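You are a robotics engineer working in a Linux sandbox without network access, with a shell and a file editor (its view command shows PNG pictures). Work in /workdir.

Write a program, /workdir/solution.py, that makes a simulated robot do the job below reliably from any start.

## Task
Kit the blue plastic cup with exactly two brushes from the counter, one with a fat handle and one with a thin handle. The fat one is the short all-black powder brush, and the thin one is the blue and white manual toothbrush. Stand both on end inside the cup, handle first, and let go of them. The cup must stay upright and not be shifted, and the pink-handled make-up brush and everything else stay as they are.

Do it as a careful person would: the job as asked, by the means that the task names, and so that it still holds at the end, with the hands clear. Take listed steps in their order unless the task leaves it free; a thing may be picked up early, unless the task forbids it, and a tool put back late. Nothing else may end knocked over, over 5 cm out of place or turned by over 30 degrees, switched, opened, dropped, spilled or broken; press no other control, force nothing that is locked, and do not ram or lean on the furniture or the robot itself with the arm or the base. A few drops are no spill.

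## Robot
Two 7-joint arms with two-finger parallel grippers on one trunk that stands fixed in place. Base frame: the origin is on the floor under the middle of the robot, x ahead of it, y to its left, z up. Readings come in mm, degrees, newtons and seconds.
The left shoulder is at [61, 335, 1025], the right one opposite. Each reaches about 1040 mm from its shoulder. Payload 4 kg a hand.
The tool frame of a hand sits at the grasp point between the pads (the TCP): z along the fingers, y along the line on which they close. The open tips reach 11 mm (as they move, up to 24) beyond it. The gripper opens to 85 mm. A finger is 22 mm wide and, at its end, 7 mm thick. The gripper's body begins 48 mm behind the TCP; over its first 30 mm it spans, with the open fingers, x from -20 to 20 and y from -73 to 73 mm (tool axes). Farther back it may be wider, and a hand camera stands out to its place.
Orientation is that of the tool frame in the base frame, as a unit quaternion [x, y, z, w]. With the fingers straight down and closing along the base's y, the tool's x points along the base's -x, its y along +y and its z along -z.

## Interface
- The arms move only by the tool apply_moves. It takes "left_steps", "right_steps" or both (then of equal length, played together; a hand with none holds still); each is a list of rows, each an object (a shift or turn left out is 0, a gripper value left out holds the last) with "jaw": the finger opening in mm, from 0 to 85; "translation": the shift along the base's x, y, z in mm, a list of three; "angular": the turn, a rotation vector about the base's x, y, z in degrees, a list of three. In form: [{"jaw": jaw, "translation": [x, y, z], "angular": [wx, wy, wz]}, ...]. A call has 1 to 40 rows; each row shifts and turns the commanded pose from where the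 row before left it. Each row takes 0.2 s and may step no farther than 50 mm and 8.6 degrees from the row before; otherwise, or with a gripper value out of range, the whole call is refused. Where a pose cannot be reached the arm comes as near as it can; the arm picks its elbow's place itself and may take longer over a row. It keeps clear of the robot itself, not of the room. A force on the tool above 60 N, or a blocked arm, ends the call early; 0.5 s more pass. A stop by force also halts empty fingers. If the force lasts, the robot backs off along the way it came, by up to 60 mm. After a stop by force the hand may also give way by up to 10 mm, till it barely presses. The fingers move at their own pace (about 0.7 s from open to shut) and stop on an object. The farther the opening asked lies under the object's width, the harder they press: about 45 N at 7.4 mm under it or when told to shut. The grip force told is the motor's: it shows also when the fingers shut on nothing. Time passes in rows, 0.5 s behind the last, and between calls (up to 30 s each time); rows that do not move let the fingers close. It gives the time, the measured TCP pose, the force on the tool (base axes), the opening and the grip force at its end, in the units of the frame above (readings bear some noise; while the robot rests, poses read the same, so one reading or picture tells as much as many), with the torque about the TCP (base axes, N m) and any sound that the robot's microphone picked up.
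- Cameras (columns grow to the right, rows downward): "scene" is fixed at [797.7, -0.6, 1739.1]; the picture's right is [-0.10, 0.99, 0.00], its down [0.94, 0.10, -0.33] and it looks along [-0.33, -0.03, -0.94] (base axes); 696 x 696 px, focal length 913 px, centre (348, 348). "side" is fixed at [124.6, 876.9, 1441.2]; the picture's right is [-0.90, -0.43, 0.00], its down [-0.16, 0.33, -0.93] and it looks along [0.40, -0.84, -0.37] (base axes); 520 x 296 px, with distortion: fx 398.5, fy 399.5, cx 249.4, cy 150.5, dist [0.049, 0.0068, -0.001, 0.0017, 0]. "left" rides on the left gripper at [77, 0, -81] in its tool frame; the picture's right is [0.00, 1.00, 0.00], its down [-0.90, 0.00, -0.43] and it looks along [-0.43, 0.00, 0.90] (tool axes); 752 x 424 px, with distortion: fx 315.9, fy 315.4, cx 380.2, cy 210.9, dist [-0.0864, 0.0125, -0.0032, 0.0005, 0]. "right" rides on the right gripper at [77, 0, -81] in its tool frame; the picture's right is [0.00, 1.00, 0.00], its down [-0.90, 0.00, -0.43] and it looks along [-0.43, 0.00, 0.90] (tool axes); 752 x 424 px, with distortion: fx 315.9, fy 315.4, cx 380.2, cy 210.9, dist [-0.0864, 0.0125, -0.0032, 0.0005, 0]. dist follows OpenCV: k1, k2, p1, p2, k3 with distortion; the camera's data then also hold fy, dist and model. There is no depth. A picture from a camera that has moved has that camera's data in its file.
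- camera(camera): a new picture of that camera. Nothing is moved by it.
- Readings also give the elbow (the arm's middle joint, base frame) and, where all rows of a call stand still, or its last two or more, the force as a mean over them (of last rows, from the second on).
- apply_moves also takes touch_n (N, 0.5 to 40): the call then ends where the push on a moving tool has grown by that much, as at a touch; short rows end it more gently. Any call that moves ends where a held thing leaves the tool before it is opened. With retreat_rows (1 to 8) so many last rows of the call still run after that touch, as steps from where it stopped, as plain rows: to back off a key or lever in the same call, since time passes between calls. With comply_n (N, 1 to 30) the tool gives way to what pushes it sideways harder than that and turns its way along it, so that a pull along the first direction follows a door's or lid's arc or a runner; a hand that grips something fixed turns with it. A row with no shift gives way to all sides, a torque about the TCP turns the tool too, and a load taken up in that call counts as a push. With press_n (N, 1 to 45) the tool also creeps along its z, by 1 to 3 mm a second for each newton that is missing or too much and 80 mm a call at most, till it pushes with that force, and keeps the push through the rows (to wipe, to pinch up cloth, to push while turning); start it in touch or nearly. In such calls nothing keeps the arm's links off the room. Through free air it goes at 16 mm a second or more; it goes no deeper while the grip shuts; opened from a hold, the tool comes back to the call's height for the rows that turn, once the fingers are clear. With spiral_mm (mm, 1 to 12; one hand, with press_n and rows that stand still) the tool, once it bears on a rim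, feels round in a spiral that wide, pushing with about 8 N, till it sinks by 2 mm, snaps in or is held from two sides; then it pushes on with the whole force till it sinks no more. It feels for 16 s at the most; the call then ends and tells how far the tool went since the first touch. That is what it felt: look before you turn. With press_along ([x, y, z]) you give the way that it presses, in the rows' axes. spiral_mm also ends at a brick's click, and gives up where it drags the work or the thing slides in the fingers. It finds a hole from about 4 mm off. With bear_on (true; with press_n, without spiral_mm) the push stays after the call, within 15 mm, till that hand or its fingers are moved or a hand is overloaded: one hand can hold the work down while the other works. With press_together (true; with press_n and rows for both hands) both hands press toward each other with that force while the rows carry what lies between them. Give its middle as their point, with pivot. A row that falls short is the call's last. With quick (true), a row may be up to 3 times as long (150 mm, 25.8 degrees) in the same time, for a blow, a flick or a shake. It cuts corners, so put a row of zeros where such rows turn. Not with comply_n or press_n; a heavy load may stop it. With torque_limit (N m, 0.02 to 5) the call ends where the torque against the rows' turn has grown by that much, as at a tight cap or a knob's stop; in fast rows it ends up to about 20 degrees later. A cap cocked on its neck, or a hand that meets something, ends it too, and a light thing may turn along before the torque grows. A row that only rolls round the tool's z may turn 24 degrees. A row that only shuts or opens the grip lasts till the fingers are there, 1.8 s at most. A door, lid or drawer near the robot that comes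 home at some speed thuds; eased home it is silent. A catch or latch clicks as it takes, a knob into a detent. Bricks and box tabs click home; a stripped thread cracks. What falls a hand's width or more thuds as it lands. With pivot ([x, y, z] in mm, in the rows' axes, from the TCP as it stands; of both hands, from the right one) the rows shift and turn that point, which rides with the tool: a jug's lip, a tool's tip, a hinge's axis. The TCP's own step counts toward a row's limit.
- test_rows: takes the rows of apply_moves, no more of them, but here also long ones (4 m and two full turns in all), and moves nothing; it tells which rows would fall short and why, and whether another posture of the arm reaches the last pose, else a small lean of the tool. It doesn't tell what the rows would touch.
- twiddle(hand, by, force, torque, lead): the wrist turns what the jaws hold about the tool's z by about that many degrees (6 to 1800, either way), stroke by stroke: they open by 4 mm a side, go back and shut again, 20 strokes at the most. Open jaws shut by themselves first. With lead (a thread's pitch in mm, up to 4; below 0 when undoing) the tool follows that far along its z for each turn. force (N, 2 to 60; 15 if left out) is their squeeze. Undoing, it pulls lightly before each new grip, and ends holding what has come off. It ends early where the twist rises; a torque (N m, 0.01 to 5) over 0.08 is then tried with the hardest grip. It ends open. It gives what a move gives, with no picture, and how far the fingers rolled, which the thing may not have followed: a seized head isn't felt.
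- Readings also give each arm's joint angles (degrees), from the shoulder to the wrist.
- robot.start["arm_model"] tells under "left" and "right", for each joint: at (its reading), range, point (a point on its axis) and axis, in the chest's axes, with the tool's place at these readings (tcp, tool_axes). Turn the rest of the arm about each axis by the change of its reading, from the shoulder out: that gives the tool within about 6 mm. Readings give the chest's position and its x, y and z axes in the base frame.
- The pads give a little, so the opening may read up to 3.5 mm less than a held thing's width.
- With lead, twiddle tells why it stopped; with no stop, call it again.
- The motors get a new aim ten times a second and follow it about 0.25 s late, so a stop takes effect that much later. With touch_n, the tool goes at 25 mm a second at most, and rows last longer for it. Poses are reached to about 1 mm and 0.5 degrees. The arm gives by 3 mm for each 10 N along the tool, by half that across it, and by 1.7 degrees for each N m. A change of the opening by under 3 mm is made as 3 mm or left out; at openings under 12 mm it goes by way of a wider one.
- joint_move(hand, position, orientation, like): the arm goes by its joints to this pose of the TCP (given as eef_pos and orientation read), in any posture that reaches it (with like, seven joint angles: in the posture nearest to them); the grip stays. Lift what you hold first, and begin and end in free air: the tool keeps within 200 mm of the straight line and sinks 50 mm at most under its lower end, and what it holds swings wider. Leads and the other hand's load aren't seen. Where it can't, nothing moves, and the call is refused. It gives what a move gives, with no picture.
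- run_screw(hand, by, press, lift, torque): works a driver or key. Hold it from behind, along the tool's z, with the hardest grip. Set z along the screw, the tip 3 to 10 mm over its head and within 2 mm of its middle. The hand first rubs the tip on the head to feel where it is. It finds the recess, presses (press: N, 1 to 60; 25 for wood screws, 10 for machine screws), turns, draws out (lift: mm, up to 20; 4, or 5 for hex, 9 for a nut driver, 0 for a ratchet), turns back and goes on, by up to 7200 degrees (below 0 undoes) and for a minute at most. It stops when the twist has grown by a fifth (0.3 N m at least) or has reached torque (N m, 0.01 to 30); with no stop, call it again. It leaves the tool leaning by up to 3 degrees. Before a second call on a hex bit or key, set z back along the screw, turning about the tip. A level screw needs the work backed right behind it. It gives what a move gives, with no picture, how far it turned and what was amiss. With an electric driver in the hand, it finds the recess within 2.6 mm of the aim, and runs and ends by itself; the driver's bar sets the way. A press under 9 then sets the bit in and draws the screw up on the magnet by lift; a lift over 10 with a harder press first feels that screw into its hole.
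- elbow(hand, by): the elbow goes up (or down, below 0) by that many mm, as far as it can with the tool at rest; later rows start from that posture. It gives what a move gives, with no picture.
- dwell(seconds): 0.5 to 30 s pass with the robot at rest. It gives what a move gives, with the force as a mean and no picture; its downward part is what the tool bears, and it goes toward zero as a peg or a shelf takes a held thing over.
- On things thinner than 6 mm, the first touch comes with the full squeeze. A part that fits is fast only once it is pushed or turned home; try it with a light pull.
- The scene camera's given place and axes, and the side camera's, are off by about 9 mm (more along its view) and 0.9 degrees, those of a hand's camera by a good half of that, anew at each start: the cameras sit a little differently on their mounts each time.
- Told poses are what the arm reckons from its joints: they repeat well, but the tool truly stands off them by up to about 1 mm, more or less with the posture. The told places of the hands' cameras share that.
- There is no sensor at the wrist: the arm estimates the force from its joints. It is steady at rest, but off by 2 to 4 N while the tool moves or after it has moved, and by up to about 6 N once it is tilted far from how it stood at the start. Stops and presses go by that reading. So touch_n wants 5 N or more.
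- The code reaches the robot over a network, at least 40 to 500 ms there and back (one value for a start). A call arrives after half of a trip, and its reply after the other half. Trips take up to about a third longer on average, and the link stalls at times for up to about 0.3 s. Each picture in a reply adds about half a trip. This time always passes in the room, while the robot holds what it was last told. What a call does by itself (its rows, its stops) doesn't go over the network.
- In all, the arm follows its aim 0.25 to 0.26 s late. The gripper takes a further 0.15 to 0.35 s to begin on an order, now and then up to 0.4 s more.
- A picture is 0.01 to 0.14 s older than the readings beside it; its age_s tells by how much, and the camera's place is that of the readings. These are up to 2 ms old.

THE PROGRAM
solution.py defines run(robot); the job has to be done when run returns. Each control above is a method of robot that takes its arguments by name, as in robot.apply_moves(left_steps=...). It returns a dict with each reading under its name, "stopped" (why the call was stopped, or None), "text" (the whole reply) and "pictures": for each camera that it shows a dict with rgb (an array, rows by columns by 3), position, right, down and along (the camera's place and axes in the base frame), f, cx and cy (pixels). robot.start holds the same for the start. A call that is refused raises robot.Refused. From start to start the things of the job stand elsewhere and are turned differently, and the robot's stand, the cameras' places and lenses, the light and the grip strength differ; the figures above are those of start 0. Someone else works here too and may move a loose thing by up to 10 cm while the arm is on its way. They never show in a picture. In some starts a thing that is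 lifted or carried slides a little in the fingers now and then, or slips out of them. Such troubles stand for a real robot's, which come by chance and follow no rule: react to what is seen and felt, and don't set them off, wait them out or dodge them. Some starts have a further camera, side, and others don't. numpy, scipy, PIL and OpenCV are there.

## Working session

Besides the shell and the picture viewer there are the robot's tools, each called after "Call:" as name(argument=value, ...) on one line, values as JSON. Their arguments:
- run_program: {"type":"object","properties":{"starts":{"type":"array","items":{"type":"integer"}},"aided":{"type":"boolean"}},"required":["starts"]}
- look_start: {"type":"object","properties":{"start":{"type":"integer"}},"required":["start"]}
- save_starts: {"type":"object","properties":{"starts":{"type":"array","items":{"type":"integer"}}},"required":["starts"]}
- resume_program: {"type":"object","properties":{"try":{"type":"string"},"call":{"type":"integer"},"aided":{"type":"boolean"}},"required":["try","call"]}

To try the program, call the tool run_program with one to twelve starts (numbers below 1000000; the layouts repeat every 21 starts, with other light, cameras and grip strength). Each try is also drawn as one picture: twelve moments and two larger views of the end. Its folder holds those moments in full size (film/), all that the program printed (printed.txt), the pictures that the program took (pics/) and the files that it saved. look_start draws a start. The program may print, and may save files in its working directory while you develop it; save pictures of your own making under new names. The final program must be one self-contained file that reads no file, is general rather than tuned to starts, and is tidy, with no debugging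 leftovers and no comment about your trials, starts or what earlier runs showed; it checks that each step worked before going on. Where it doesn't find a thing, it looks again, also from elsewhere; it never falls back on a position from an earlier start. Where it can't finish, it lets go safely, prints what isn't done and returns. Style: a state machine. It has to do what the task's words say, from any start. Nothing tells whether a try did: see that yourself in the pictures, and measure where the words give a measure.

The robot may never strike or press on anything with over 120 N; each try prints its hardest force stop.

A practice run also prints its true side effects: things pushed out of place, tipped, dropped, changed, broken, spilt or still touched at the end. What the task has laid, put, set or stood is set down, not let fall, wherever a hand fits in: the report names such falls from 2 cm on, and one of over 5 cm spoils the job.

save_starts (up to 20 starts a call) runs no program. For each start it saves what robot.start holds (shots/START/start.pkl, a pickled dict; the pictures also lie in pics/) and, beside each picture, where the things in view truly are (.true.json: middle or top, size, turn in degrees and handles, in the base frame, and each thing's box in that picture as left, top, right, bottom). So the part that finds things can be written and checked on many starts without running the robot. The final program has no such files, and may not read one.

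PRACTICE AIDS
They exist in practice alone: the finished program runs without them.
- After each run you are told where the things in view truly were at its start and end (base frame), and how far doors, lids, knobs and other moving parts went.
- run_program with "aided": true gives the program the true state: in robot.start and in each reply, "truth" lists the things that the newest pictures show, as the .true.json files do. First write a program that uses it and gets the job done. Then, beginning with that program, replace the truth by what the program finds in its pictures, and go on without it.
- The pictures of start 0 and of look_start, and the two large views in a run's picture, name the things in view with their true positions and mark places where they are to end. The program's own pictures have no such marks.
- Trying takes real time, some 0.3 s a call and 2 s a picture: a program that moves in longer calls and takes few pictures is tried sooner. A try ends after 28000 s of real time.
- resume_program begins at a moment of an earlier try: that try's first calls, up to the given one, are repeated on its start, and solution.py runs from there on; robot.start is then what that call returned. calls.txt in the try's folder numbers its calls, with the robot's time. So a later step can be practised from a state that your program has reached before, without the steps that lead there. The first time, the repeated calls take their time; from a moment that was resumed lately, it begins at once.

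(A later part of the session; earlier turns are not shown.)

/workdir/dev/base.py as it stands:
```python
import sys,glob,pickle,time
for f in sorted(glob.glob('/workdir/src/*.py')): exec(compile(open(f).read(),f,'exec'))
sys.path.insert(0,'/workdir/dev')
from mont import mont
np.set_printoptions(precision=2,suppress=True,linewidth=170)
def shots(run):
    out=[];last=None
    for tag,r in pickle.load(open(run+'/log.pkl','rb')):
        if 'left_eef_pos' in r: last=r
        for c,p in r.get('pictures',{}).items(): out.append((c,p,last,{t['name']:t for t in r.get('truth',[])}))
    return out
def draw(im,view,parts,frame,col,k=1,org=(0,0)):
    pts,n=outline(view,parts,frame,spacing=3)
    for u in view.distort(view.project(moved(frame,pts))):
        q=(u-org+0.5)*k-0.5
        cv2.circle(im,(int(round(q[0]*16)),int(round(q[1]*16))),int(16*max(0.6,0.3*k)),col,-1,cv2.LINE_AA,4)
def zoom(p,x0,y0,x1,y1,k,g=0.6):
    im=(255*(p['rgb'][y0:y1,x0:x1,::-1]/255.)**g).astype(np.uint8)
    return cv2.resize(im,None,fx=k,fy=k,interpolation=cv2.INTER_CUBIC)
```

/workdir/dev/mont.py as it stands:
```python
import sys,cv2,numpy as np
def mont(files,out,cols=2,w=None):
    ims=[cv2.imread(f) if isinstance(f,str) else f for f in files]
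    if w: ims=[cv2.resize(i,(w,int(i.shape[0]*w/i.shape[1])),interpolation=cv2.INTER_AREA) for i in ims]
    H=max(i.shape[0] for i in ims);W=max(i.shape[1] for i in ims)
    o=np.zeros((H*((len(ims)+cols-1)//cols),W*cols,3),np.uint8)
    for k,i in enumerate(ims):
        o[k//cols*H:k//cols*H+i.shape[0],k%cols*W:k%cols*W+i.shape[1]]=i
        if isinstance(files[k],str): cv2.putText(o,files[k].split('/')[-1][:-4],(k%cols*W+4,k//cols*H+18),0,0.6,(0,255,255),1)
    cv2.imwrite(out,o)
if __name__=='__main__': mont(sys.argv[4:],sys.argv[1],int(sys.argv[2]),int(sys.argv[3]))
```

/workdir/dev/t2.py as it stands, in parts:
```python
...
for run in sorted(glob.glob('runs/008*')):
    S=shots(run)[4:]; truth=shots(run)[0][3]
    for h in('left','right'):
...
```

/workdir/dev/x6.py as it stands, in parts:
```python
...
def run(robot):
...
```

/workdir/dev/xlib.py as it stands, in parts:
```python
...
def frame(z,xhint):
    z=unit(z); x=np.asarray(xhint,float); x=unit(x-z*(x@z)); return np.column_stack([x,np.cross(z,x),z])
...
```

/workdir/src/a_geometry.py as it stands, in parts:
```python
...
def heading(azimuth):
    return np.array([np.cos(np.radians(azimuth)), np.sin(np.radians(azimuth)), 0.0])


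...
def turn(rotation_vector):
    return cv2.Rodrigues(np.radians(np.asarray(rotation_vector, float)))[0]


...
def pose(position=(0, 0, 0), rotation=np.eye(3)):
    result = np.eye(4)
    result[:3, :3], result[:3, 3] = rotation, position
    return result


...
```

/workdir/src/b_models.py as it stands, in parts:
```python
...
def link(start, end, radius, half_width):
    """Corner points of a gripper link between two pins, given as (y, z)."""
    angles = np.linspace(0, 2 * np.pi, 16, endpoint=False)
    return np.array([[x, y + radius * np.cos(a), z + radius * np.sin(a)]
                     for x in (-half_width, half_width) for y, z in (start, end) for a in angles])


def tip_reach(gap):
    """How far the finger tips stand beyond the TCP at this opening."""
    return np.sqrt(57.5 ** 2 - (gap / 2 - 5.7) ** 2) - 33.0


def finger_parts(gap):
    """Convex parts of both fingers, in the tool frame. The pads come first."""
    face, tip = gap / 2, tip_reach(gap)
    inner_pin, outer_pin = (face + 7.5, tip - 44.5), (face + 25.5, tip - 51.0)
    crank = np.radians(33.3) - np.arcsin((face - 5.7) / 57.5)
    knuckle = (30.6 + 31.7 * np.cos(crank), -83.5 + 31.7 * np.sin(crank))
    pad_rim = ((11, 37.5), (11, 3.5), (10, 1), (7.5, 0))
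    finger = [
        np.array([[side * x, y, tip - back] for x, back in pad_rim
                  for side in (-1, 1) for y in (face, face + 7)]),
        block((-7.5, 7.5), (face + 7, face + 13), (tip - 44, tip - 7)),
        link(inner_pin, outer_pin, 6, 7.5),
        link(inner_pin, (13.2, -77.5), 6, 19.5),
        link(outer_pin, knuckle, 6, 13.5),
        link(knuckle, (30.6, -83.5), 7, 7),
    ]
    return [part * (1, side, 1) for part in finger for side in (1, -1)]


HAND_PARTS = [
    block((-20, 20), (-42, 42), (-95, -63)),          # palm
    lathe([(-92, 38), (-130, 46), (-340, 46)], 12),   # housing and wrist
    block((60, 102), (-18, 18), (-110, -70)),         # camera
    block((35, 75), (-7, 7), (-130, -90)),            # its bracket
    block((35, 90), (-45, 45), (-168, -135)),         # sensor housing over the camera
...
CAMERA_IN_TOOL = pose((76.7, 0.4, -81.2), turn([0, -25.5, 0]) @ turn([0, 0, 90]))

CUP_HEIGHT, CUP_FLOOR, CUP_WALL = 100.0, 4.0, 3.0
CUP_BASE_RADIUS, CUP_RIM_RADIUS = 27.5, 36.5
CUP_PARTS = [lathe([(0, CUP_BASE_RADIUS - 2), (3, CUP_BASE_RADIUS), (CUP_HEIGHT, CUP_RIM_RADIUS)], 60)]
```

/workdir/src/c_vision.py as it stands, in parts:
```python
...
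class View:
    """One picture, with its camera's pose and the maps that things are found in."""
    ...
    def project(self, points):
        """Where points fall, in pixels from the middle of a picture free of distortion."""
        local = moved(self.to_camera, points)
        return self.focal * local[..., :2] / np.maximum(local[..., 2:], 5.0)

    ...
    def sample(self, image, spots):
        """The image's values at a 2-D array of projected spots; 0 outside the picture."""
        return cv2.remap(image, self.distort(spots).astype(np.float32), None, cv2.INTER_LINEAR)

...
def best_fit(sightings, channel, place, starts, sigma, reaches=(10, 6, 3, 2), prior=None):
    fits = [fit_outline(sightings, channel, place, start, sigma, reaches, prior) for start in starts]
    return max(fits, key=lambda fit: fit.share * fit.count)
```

```bash
cd /workdir; sed -i "s/truth=shots(run)\[0\]\[3\]/truth={k:v for s in shots(run) for k,v in s[3].items()}/" dev/t2.py; time python3 dev/t2.py
```

```text
0 0.1938177719169829 0.9322320357649111 {'padw': 10.88, 'padlen': 37.41, 'padth': 6.63, 'face0': 0.14, 'tip0': -0.75, 'cham': 4.38, 'chamw': 6.49, 'bonew': 7.2, 'boneth': 13.38, 'bonestart': 3.93, 'ipy': 8.08, 'ipz': 44.62, 'opy': 25.86, 'opz': 50.7, 'folr': 6.82, 'folw': 5.98, 'sprr': 6.1, 'sprw': 11.46, 'cpr': 5.73, 'cpw': 12.19, 'rimr': 36.74, 'baser': 28.34, 'cuph': 101.16, 'bonecham': 5.49, 'crank': 33.15}
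1 0.18463959135362984 0.9272515486842802 {'padw': 10.88, 'padlen': 37.41, 'padth': 6.63, 'face0': 0.15, 'tip0': -0.68, 'cham': 4.34, 'chamw': 6.44, 'bonew': 7.21, 'boneth': 13.37, 'bonestart': 4.8, 'ipy': 8.1, 'ipz': 44.58, 'opy': 25.82, 'opz': 50.72, 'folr': 6.81, 'folw': 6.0, 'sprr': 6.09, 'sprw': 11.45, 'cpr': 5.75, 'cpw': 12.22, 'rimr': 36.78, 'baser': 28.4, 'cuph': 101.04, 'bonecham': 4.02, 'crank': 33.2}
2 0.18288150319767738 0.928560080495684 {'padw': 10.87, 'padlen': 37.4, 'padth': 6.64, 'face0': 0.15, 'tip0': -0.7, 'cham': 4.36, 'chamw': 6.52, 'bonew': 7.2, 'boneth': 13.38, 'bonestart': 5.08, 'ipy': 8.09, 'ipz': 44.58, 'opy': 25.83, 'opz': 50.71, 'folr': 6.8, 'folw': 6.01, 'sprr': 6.09, 'sprw': 11.46, 'cpr': 5.81, 'cpw': 12.15, 'rimr': 36.77, 'baser': 28.39, 'cuph': 101.06, 'bonecham': 3.21, 'crank': 33.17}
[[  0.34  -5.25  -4.36   0.32  -0.05   0.02   0.57   0.84   0.39]
 [ -5.35   0.21   6.45  -0.02  -0.02  -0.8    0.38   0.01  -0.07]
 [  2.42   1.28  11.09   0.12  -0.49  -0.56   0.13   0.29  -0.  ]
 [ -2.65  -0.2   -0.59  -0.12  -0.08   0.16  -0.38   0.13   0.03]
 [  0.06   4.12  -4.99  -0.14   0.34  -0.3    0.33   0.81  -0.04]
 [ -6.96   4.    -0.51   0.12  -0.01   0.43  -0.32   0.36   0.22]
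 [  2.07   1.52   5.38  -0.11  -0.18   0.13   0.12   0.29  -0.3 ]
 [ -4.99   0.62   0.5   -0.38  -0.25   0.02  -0.37   0.53   0.08]
 [  3.35   1.37   0.24  -0.37   0.15  -0.18  -0.49   0.85  -0.24]
 [ -1.89  -1.5   -0.68   0.29  -0.24  -0.14  -0.22   0.22   0.18]
 [ -1.24  -0.41  10.72   0.15   0.18   0.11   0.33  -0.09  -0.07]
 [ -2.62  -3.26   3.38   0.17   0.1    0.12  -0.31  -0.21  -0.02]
 [  6.88  -0.29  -7.99   0.03   0.19  -0.34   0.47  -0.74   0.17]
 [ -2.34  -2.43  12.14   0.28  -0.11  -0.43  -0.02   0.03  -0.04]
 [  4.04  -6.15  -2.64  -0.03  -0.09  -0.19   0.28   0.16  -0.02]
 [  1.93  -4.31 -16.72   0.07  -0.23   0.05  -0.15   0.04   0.04]
 [  1.8   -3.29   2.75   0.23  -0.04   0.    -0.25   0.24  -0.  ]
 [  0.9   -4.53  -3.65   0.51   0.52  -0.21  -0.23   0.04  -0.14]
 [ -2.29  -2.72   1.58   0.04  -0.01   0.34  -0.02  -0.34   0.01]
 [ -0.41   0.57  -1.24  -0.16  -0.17   0.14   0.04  -0.25   0.25]
 [ -1.81   0.58   4.57   0.16   0.44  -0.01  -0.29   0.07  -0.14]
 [  1.86  -2.51   5.74   0.26  -0.44  -0.27  -0.17  -0.09  -0.04]
 [ -0.9   -2.33   6.33   0.4    0.17  -0.08   0.29   0.35  -0.11]
 [  4.35  -1.98   1.84   0.26   0.02   0.38   0.19  -0.07  -0.1 ]]
[-0.14 -1.12  1.22  0.09 -0.01 -0.07 -0.    0.14  0.  ] [3.23 2.64 6.29 0.22 0.24 0.29 0.3  0.37 0.15]
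real	0m41.971s
user	0m42.756s
sys	0m0.552s
```

```bash
cd /workdir; python3 - <<'E'
import re
s=open('src/b_models.py').read()
a=s.index('def finger_parts'); b=s.index('HAND_PARTS = [')
s=s[:a]+'''def finger_parts(gap):
    """Convex parts of both fingers, in the tool frame. The first ten show in the hand's camera."""
    face, tip = gap / 2 + 0.15, tip_reach(gap) - 0.7
    inner_pin, outer_pin, root = (face + 8.1, tip - 44.6), (face + 25.8, tip - 50.7), (13.2, -77.5)
    crank = np.radians(33.2) - np.arcsin((gap / 2 - 5.7) / 57.5)
    knuckle = (30.6 + 31.7 * np.cos(crank), -83.5 + 31.7 * np.sin(crank))
    pad_rim = ((10.9, 37.4), (10.9, 4.4), (9.6, 1.3), (6.5, 0))
    bone_rim = ((6, 5), (13.4, 8.3), (6, 44), (13.4, 44))
    finger = [
        np.array([[side * x, y, tip - back] for x, back in pad_rim
                  for side in (-1, 1) for y in (face, face + 6.6)]),
        np.array([[x, face + y, tip - back] for y, back in bone_rim for x in (-7.2, 7.2)]),
        link(inner_pin, outer_pin, 6.8, 6),
        link(inner_pin, root, 6.1, 11.5),
        link(outer_pin, knuckle, 5.8, 12.2),
        link(np.average([inner_pin, root], 0, (0.55, 0.45)), root, 6, 19.5),
        link(knuckle, (30.6, -83.5), 7, 7),
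    ]
    return [part * (1, side, 1) for part in finger for side in (1, -1)]


'''+s[b:]
s=s.replace("CUP_HEIGHT, CUP_FLOOR, CUP_WALL = 100.0, 4.0, 3.0\nCUP_BASE_RADIUS, CUP_RIM_RADIUS = 27.5, 36.5","CUP_HEIGHT, CUP_FLOOR, CUP_WALL = 101.0, 4.0, 3.3\nCUP_BASE_RADIUS, CUP_RIM_RADIUS = 28.4, 36.8")
open('src/b_models.py','w').write(s)
E
cat >> dev/base.py <<'E'
def calib(pairs):
    s=[]
    for p,gap in pairs:
        v=View(p); v.frame=v.to_camera=np.eye(4); s.append((v,finger_parts(gap)[:10]))
    T=np.linalg.inv(CAMERA_IN_TOOL)
    f=best_fit(s,'dark',lambda x: pose(x[:3],turn(x[3:]))@T,[(a,b,c,0,0,0) for a in(-4,4) for b in(-4,4) for c in(-10,0,10)],[3.5,3.5,7,.3,.3,.3],(20,12,8,5,3,2,2),prior=np.zeros(6))
    return np.linalg.inv(pose(f.values[:3],turn(f.values[3:]))),f
def tcp(r,h): return pose(r[h+'_eef_pos'],Rotation.from_quat(r[h+'_orientation']).as_matrix())
E
cat > dev/t3.py <<'E'
exec(open('/workdir/dev/base.py').read())
S=shots('runs/004_start0')
for i,(c,p,r,t) in enumerate(S): print(i,c,np.round(p['position']),r['left_finger_gap'],r['right_finger_gap'])
L=[(p,r['left_finger_gap']) for c,p,r,t in S if c=='left']
cor,f=calib(L[1:5]); print(f.values,f.share)
ims=[]
for c,p,r,t in [s for s in S if s[0]=='left'][-3:]:
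    v=View(p,cor); im=zoom(p,150,0,650,330,2,0.45)
    for part in HAND_PARTS: draw(im,v,[part],tcp(r,'right'),(0,255,0),2,(150,0))
    draw(im,v,finger_parts(r['right_finger_gap']),tcp(r,'right'),(0,255,255),2,(150,0))
    ims.append(im)
mont(ims,'view/m.png',2)
E
python3 dev/t3.py
```

```text
0 scene [ 798.   -1. 1739.] 85.1 85.1
1 right [ 331. -210. 1186.] 85.1 85.1
2 left [ 273.  139. 1241.] 85.1 85.1
3 side [ 125.  877. 1441.] 85.1 85.1
4 left [ 713.   86. 1188.] 85.1 85.1
5 left [ 690.   54. 1142.] 85.1 85.1
6 left [ 690.   93. 1041.] 85.1 85.1
7 left [ 690.   93. 1041.] 30.4 85.1
8 left [ 690.   93. 1041.] 0.0 85.1
9 right [ 664.  -94. 1190.] 85.1 85.1
10 right [ 617. -171. 1052.] 85.1 85.1
11 right [ 643. -171. 1023.] 85.1 35.6
12 right [ 643. -170.  998.] 85.1 35.6
13 right [ 643. -170.  998.] 85.1 18.2
14 right [ 644. -169. 1057.] 85.1 18.2
15 scene [ 798.   -1. 1739.] 85.1 18.2
16 left [ 630.   98. 1215.] 85.1 18.2
17 right [ 549. -170. 1042.] 85.1 18.2
18 scene [ 798.   -1. 1739.] 85.1 18.2
19 left [ 630.   98. 1215.] 85.1 18.2
20 side [ 125.  877. 1441.] 85.1 18.2
21 left [ 638.  102. 1122.] 85.1 18.2
22 right [ 643. -169. 1097.] 85.1 34.6
[-5.45 -4.69 -7.21 -0.11 -0.06  0.02] 0.7893805309734513
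```

View /workdir/view/m.png

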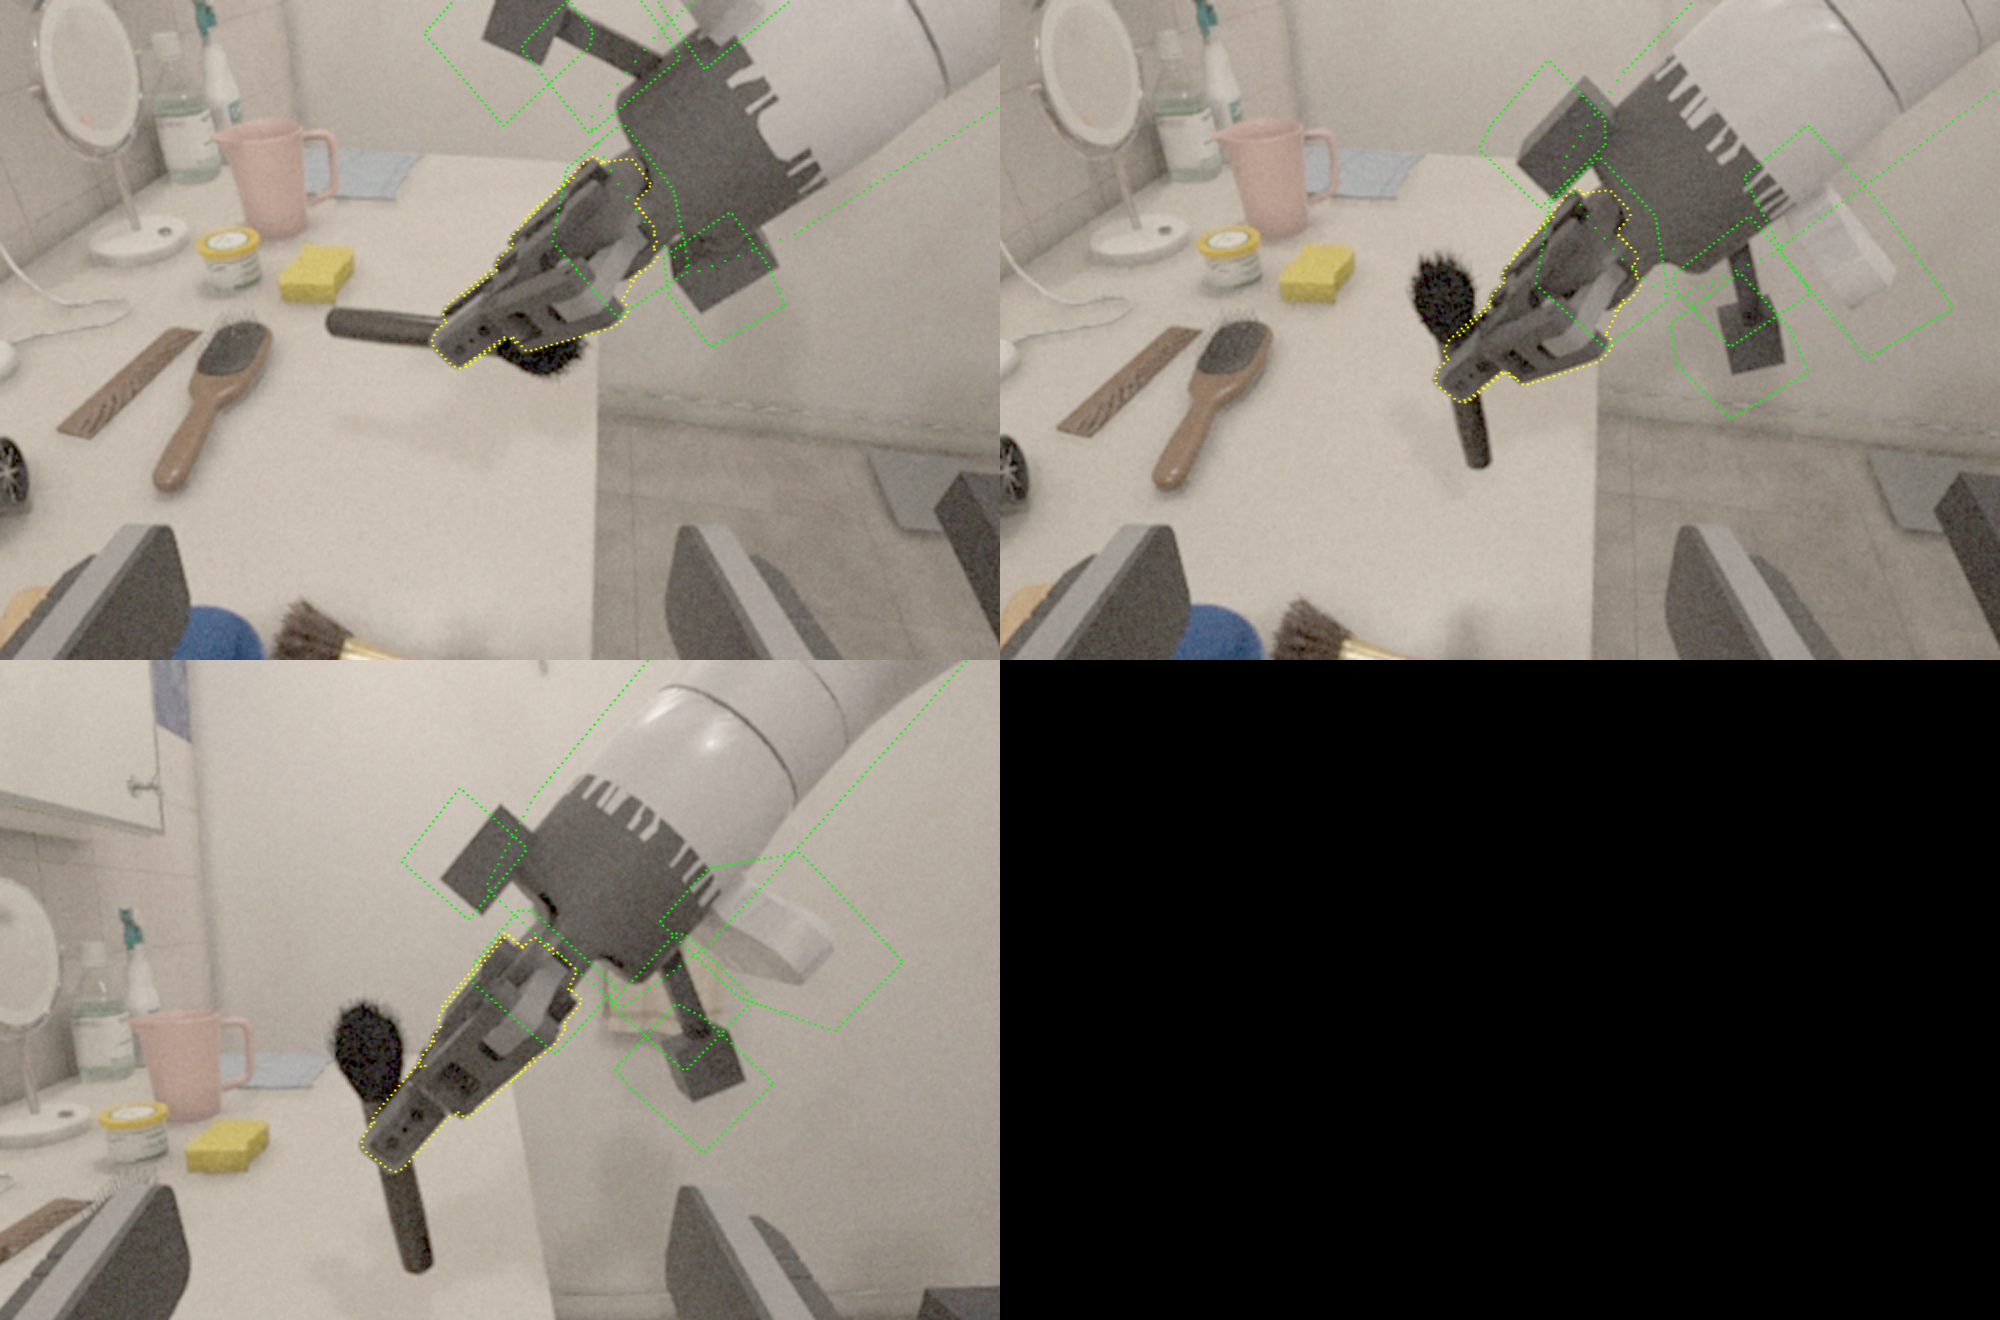

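```bash
cd /workdir; cat > dev/t4.py <<'E'
exec(open('/workdir/dev/base.py').read())
S=shots('runs/004_start0')
L=[(p,r['left_finger_gap']) for c,p,r,t in S if c=='left']; R=[(p,r['right_finger_gap']) for c,p,r,t in S if c=='right']
cl,f=calib(L[1:5]); cr,f=calib(R[1:4]); print(f.values,f.share)
T={k:v for s in S[:5] for k,v in s[3].items()}; print(T['toothbrush'],T['powder brush'])
def rect(v,foot,d,L,z,k=8,img=None,W=25):
    s=np.arange(-10,L+10,1/k); w=np.arange(-W,W,1/k); n=np.cross(UP,d)
    P=foot+s[None,:,None]*d-w[:,None,None]*n; P[...,2]=z
    im=v.sample(v.rgb if img is None else img,v.project(P))
    im=(np.clip(im*0.85,0,1)**0.7*255).astype(np.uint8); im=im[...,::-1].copy() if im.ndim==3 else cv2.cvtColor(im,8)
    for t in range(0,L+1,10): cv2.line(im,(int((t+10)*k),0),(int((t+10)*k),30 if t%50 else 60),(0,0,255),1)
    for t in range(-20,21,5):
        for x in range(0,im.shape[1],10*k): cv2.circle(im,(x,int((W-t)*k)),1,(0,255,0) if t else (0,0,255),-1)
    return im
ims=[]
c=np.array(T['toothbrush']['centre']); d=np.array([0,1.,0])
v=View(S[6][1],cl); ims+=[rect(v,c-86.5*d,d,173,866,W=18),rect(v,c-86.5*d,d,173,866,img=v.maps['blue']+0.2,W=18)]
v=View(S[5][1],cl); ims+=[rect(v,c-86.5*d,d,173,866,W=18)]
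c=np.array(T['powder brush']['centre']); d=-heading(-1)
v=View(S[10][1],cr); ims+=[rect(v,c-63.5*d,d,127,871)]
mont(ims,'view/m.png',1)
E
python3 dev/t4.py
```

```text
[ 1.65 -1.51  3.41  0.02  0.11 -0.32] 0.872
{'name': 'toothbrush', 'centre': [697.0, 43.0, 866.0], 'size': [14.0, 18.0, 173.0], 'yaw': -11.0, 'tilt': 89, 'foot_top_z': [857.0, 874.0]} {'name': 'powder brush', 'centre': [664.0, -170.0, 872.0], 'size': [31.0, 31.0, 127.0], 'yaw': -91.0, 'tilt': 86, 'foot_top_z': [850.0, 894.0]}
```

View /workdir/view/m.png

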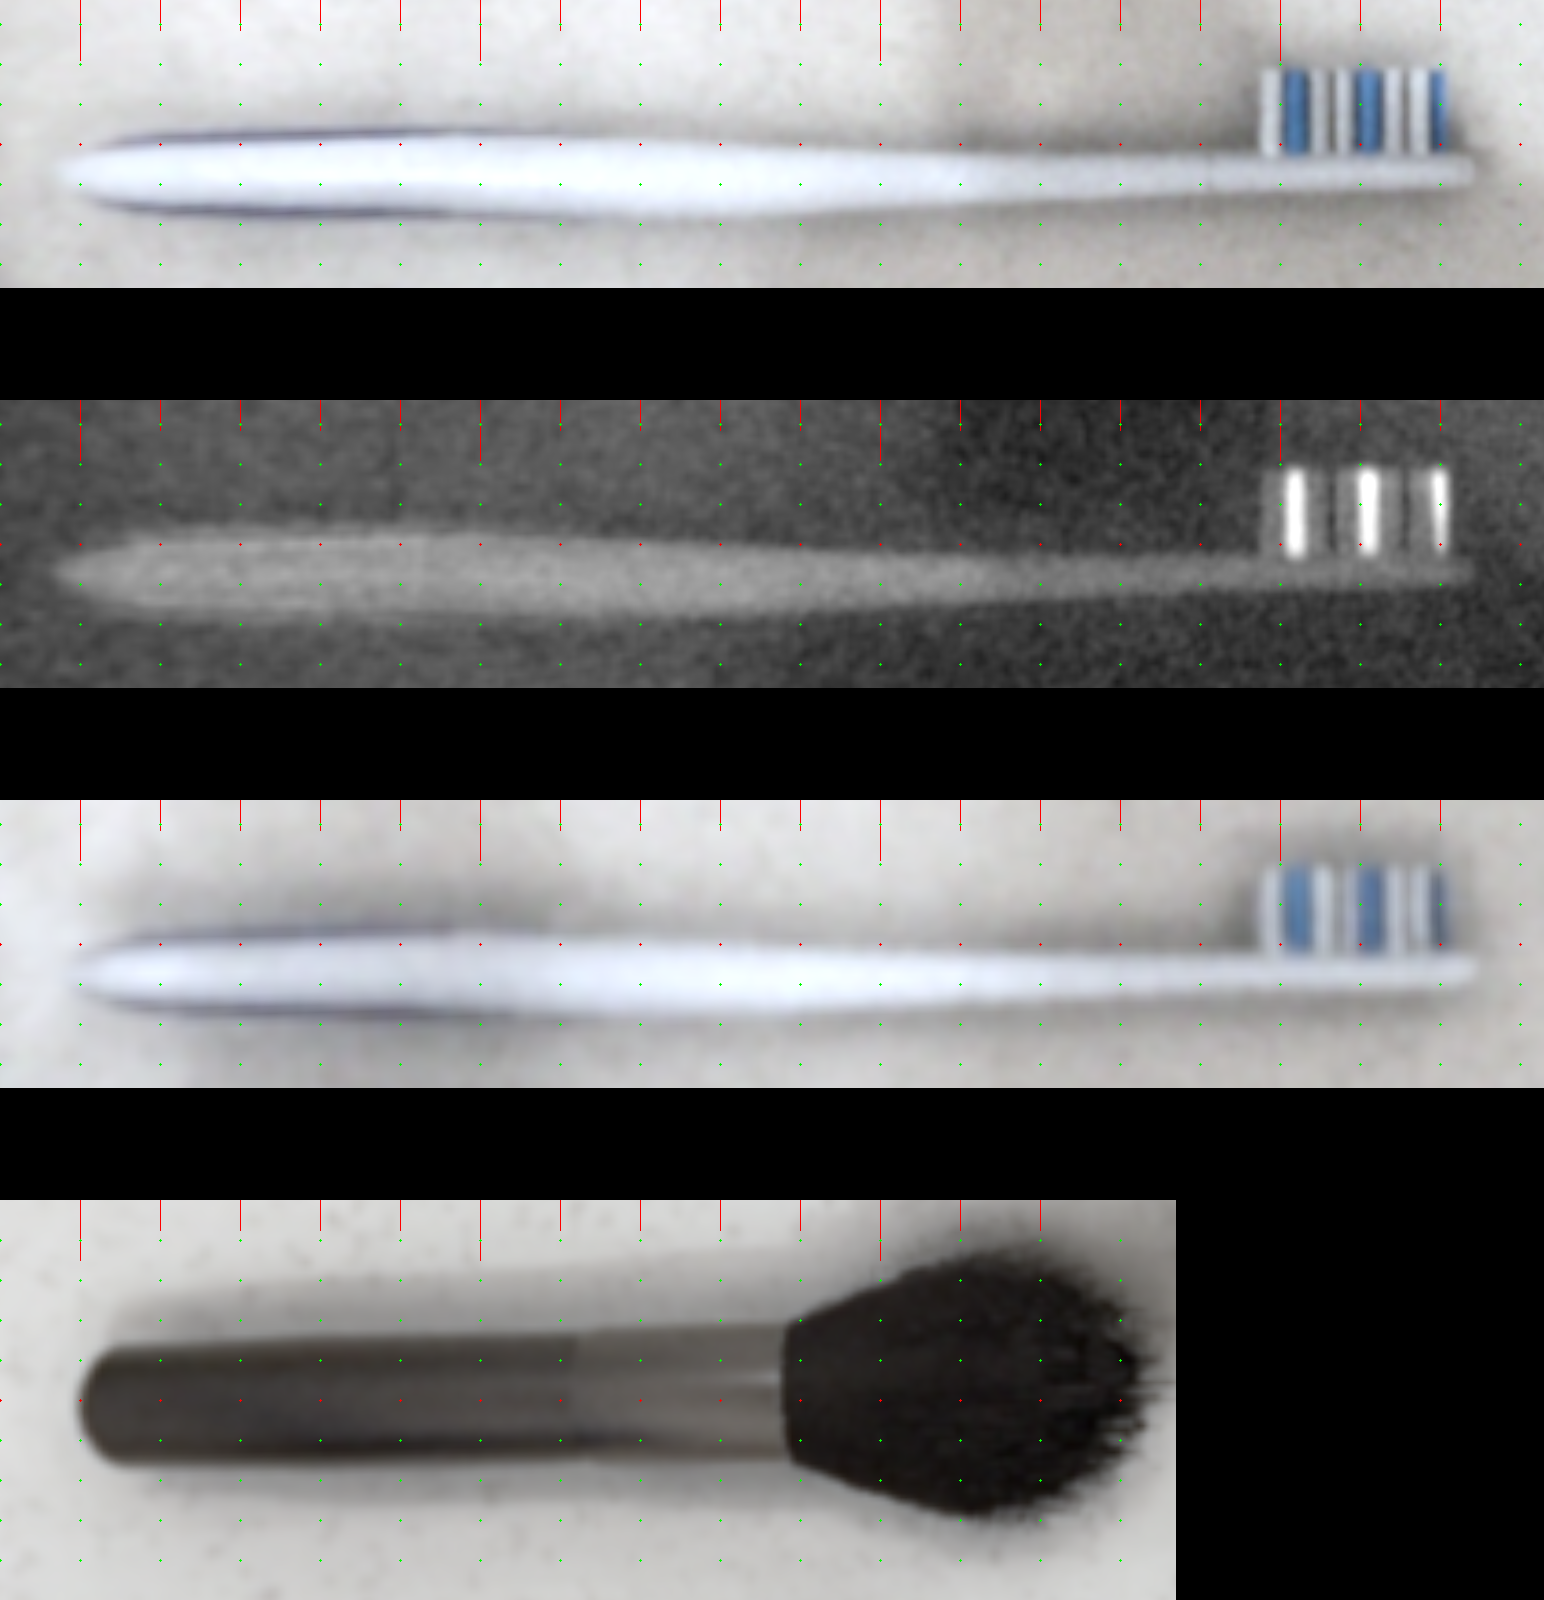

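```bash
cd /workdir; python3 - <<'E'
exec(open('/workdir/dev/base.py').read())
ims=[]
for run in('runs/006_start13','runs/006_start34'):
    S=shots(run)
    for i,(c,p,r,t) in enumerate(S): print(run[5:],i,c,np.round(p['position']),r['left_finger_gap'],r['right_finger_gap'])
    for c,p,r,t in S[4:]:
        if c in('left','right'): ims.append(p['rgb'][...,::-1].copy())
print(len(ims)); mont(ims[:12],'view/m.png',3,600)
E
```

```text
006_start13 0 scene [ 617. -139. 1803.] 85.2 85.2
006_start13 1 right [ 337. -200. 1247.] 85.2 85.2
006_start13 2 left [ 292.   75. 1260.] 85.2 85.2
006_start13 3 side [ 168. -602. 1349.] 85.2 85.2
006_start13 4 right [ 617. -170. 1112.] 85.2 85.2
006_start13 5 right [ 643. -120.  999.] 85.2 18.3
006_start13 6 right [ 643. -120. 1058.] 85.2 18.3
006_start13 7 right [ 536. -119. 1027.] 85.2 18.0
006_start13 8 right [ 644. -121. 1059.] 85.2 38.1
006_start13 9 right [ 621. -120.  995.] 85.2 18.0
006_start13 10 right [ 620. -119. 1052.] 85.2 18.0
006_start13 11 right [ 536. -118. 1045.] 85.2 18.0
006_start13 12 right [ 621. -120. 1052.] 85.2 38.1
006_start13 13 left [ 690.   94. 1141.] 85.2 38.4
006_start13 14 left [699. 128. 998.] 6.0 38.4
006_start13 15 left [ 698.  130. 1058.] 6.0 38.4
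006_start13 16 left [ 612.  322. 1088.] 6.0 38.4
006_start13 17 left [ 699.  128. 1058.] 26.1 38.4
006_start13 18 left [697. 145. 998.] 6.0 38.4
006_start13 19 left [ 696.  143. 1058.] 6.0 38.4
006_start13 20 left [ 609.  337. 1089.] 6.0 38.4
006_start13 21 left [ 696.  144. 1058.] 26.1 38.4
006_start13 22 left [693.  78. 996.] 7.5 38.4
006_start13 23 left [ 694.   80. 1056.] 7.2 38.4
006_start13 24 left [ 608.  300. 1062.] 7.2 38.4
006_start13 25 left [ 695.   81. 1057.] 26.1 38.4
006_start34 0 scene [ 470. -200. 1787.] 85.2 85.2
006_start34 1 right [ 314. -242. 1230.] 85.2 85.2
006_start34 2 left [ 277.  128. 1241.] 85.2 85.2
006_start34 3 side [ 808. -739. 1260.] 85.2 85.2
006_start34 4 right [ 616. -170. 1111.] 85.2 85.2
006_start34 5 right [ 643. -120.  998.] 85.2 18.0
006_start34 6 right [ 645. -120. 1058.] 85.2 18.0
006_start34 7 right [ 535. -118. 1027.] 85.2 18.0
006_start34 8 right [ 644. -121. 1058.] 85.2 37.9
006_start34 9 right [ 620. -116.  996.] 85.2 18.0
006_start34 10 right [ 619. -114. 1052.] 85.2 18.0
006_start34 11 right [ 534. -114. 1044.] 85.2 18.0
006_start34 12 right [ 619. -115. 1054.] 85.2 37.9
006_start34 13 left [ 691.   93. 1141.] 85.2 37.9
006_start34 14 left [699. 129. 998.] 0.0 37.9
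006_start34 15 left [ 698.  128. 1058.] 0.0 37.9
006_start34 16 left [ 612.  322. 1090.] 0.0 37.9
006_start34 17 left [ 698.  128. 1058.] 25.9 37.9
006_start34 18 left [761. 152. 998.] 6.0 37.9
006_start34 19 left [ 762.  152. 1058.] 6.0 37.9
006_start34 20 left [ 677.  345. 1090.] 6.0 37.9
006_start34 21 left [ 762.  152. 1059.] 25.9 37.9
006_start34 22 left [759.  88. 998.] 6.0 37.9
006_start34 23 left [ 761.   90. 1056.] 6.0 37.9
006_start34 24 left [ 675.  310. 1063.] 6.0 37.9
006_start34 25 left [ 759.   89. 1057.] 25.9 37.9
44
```

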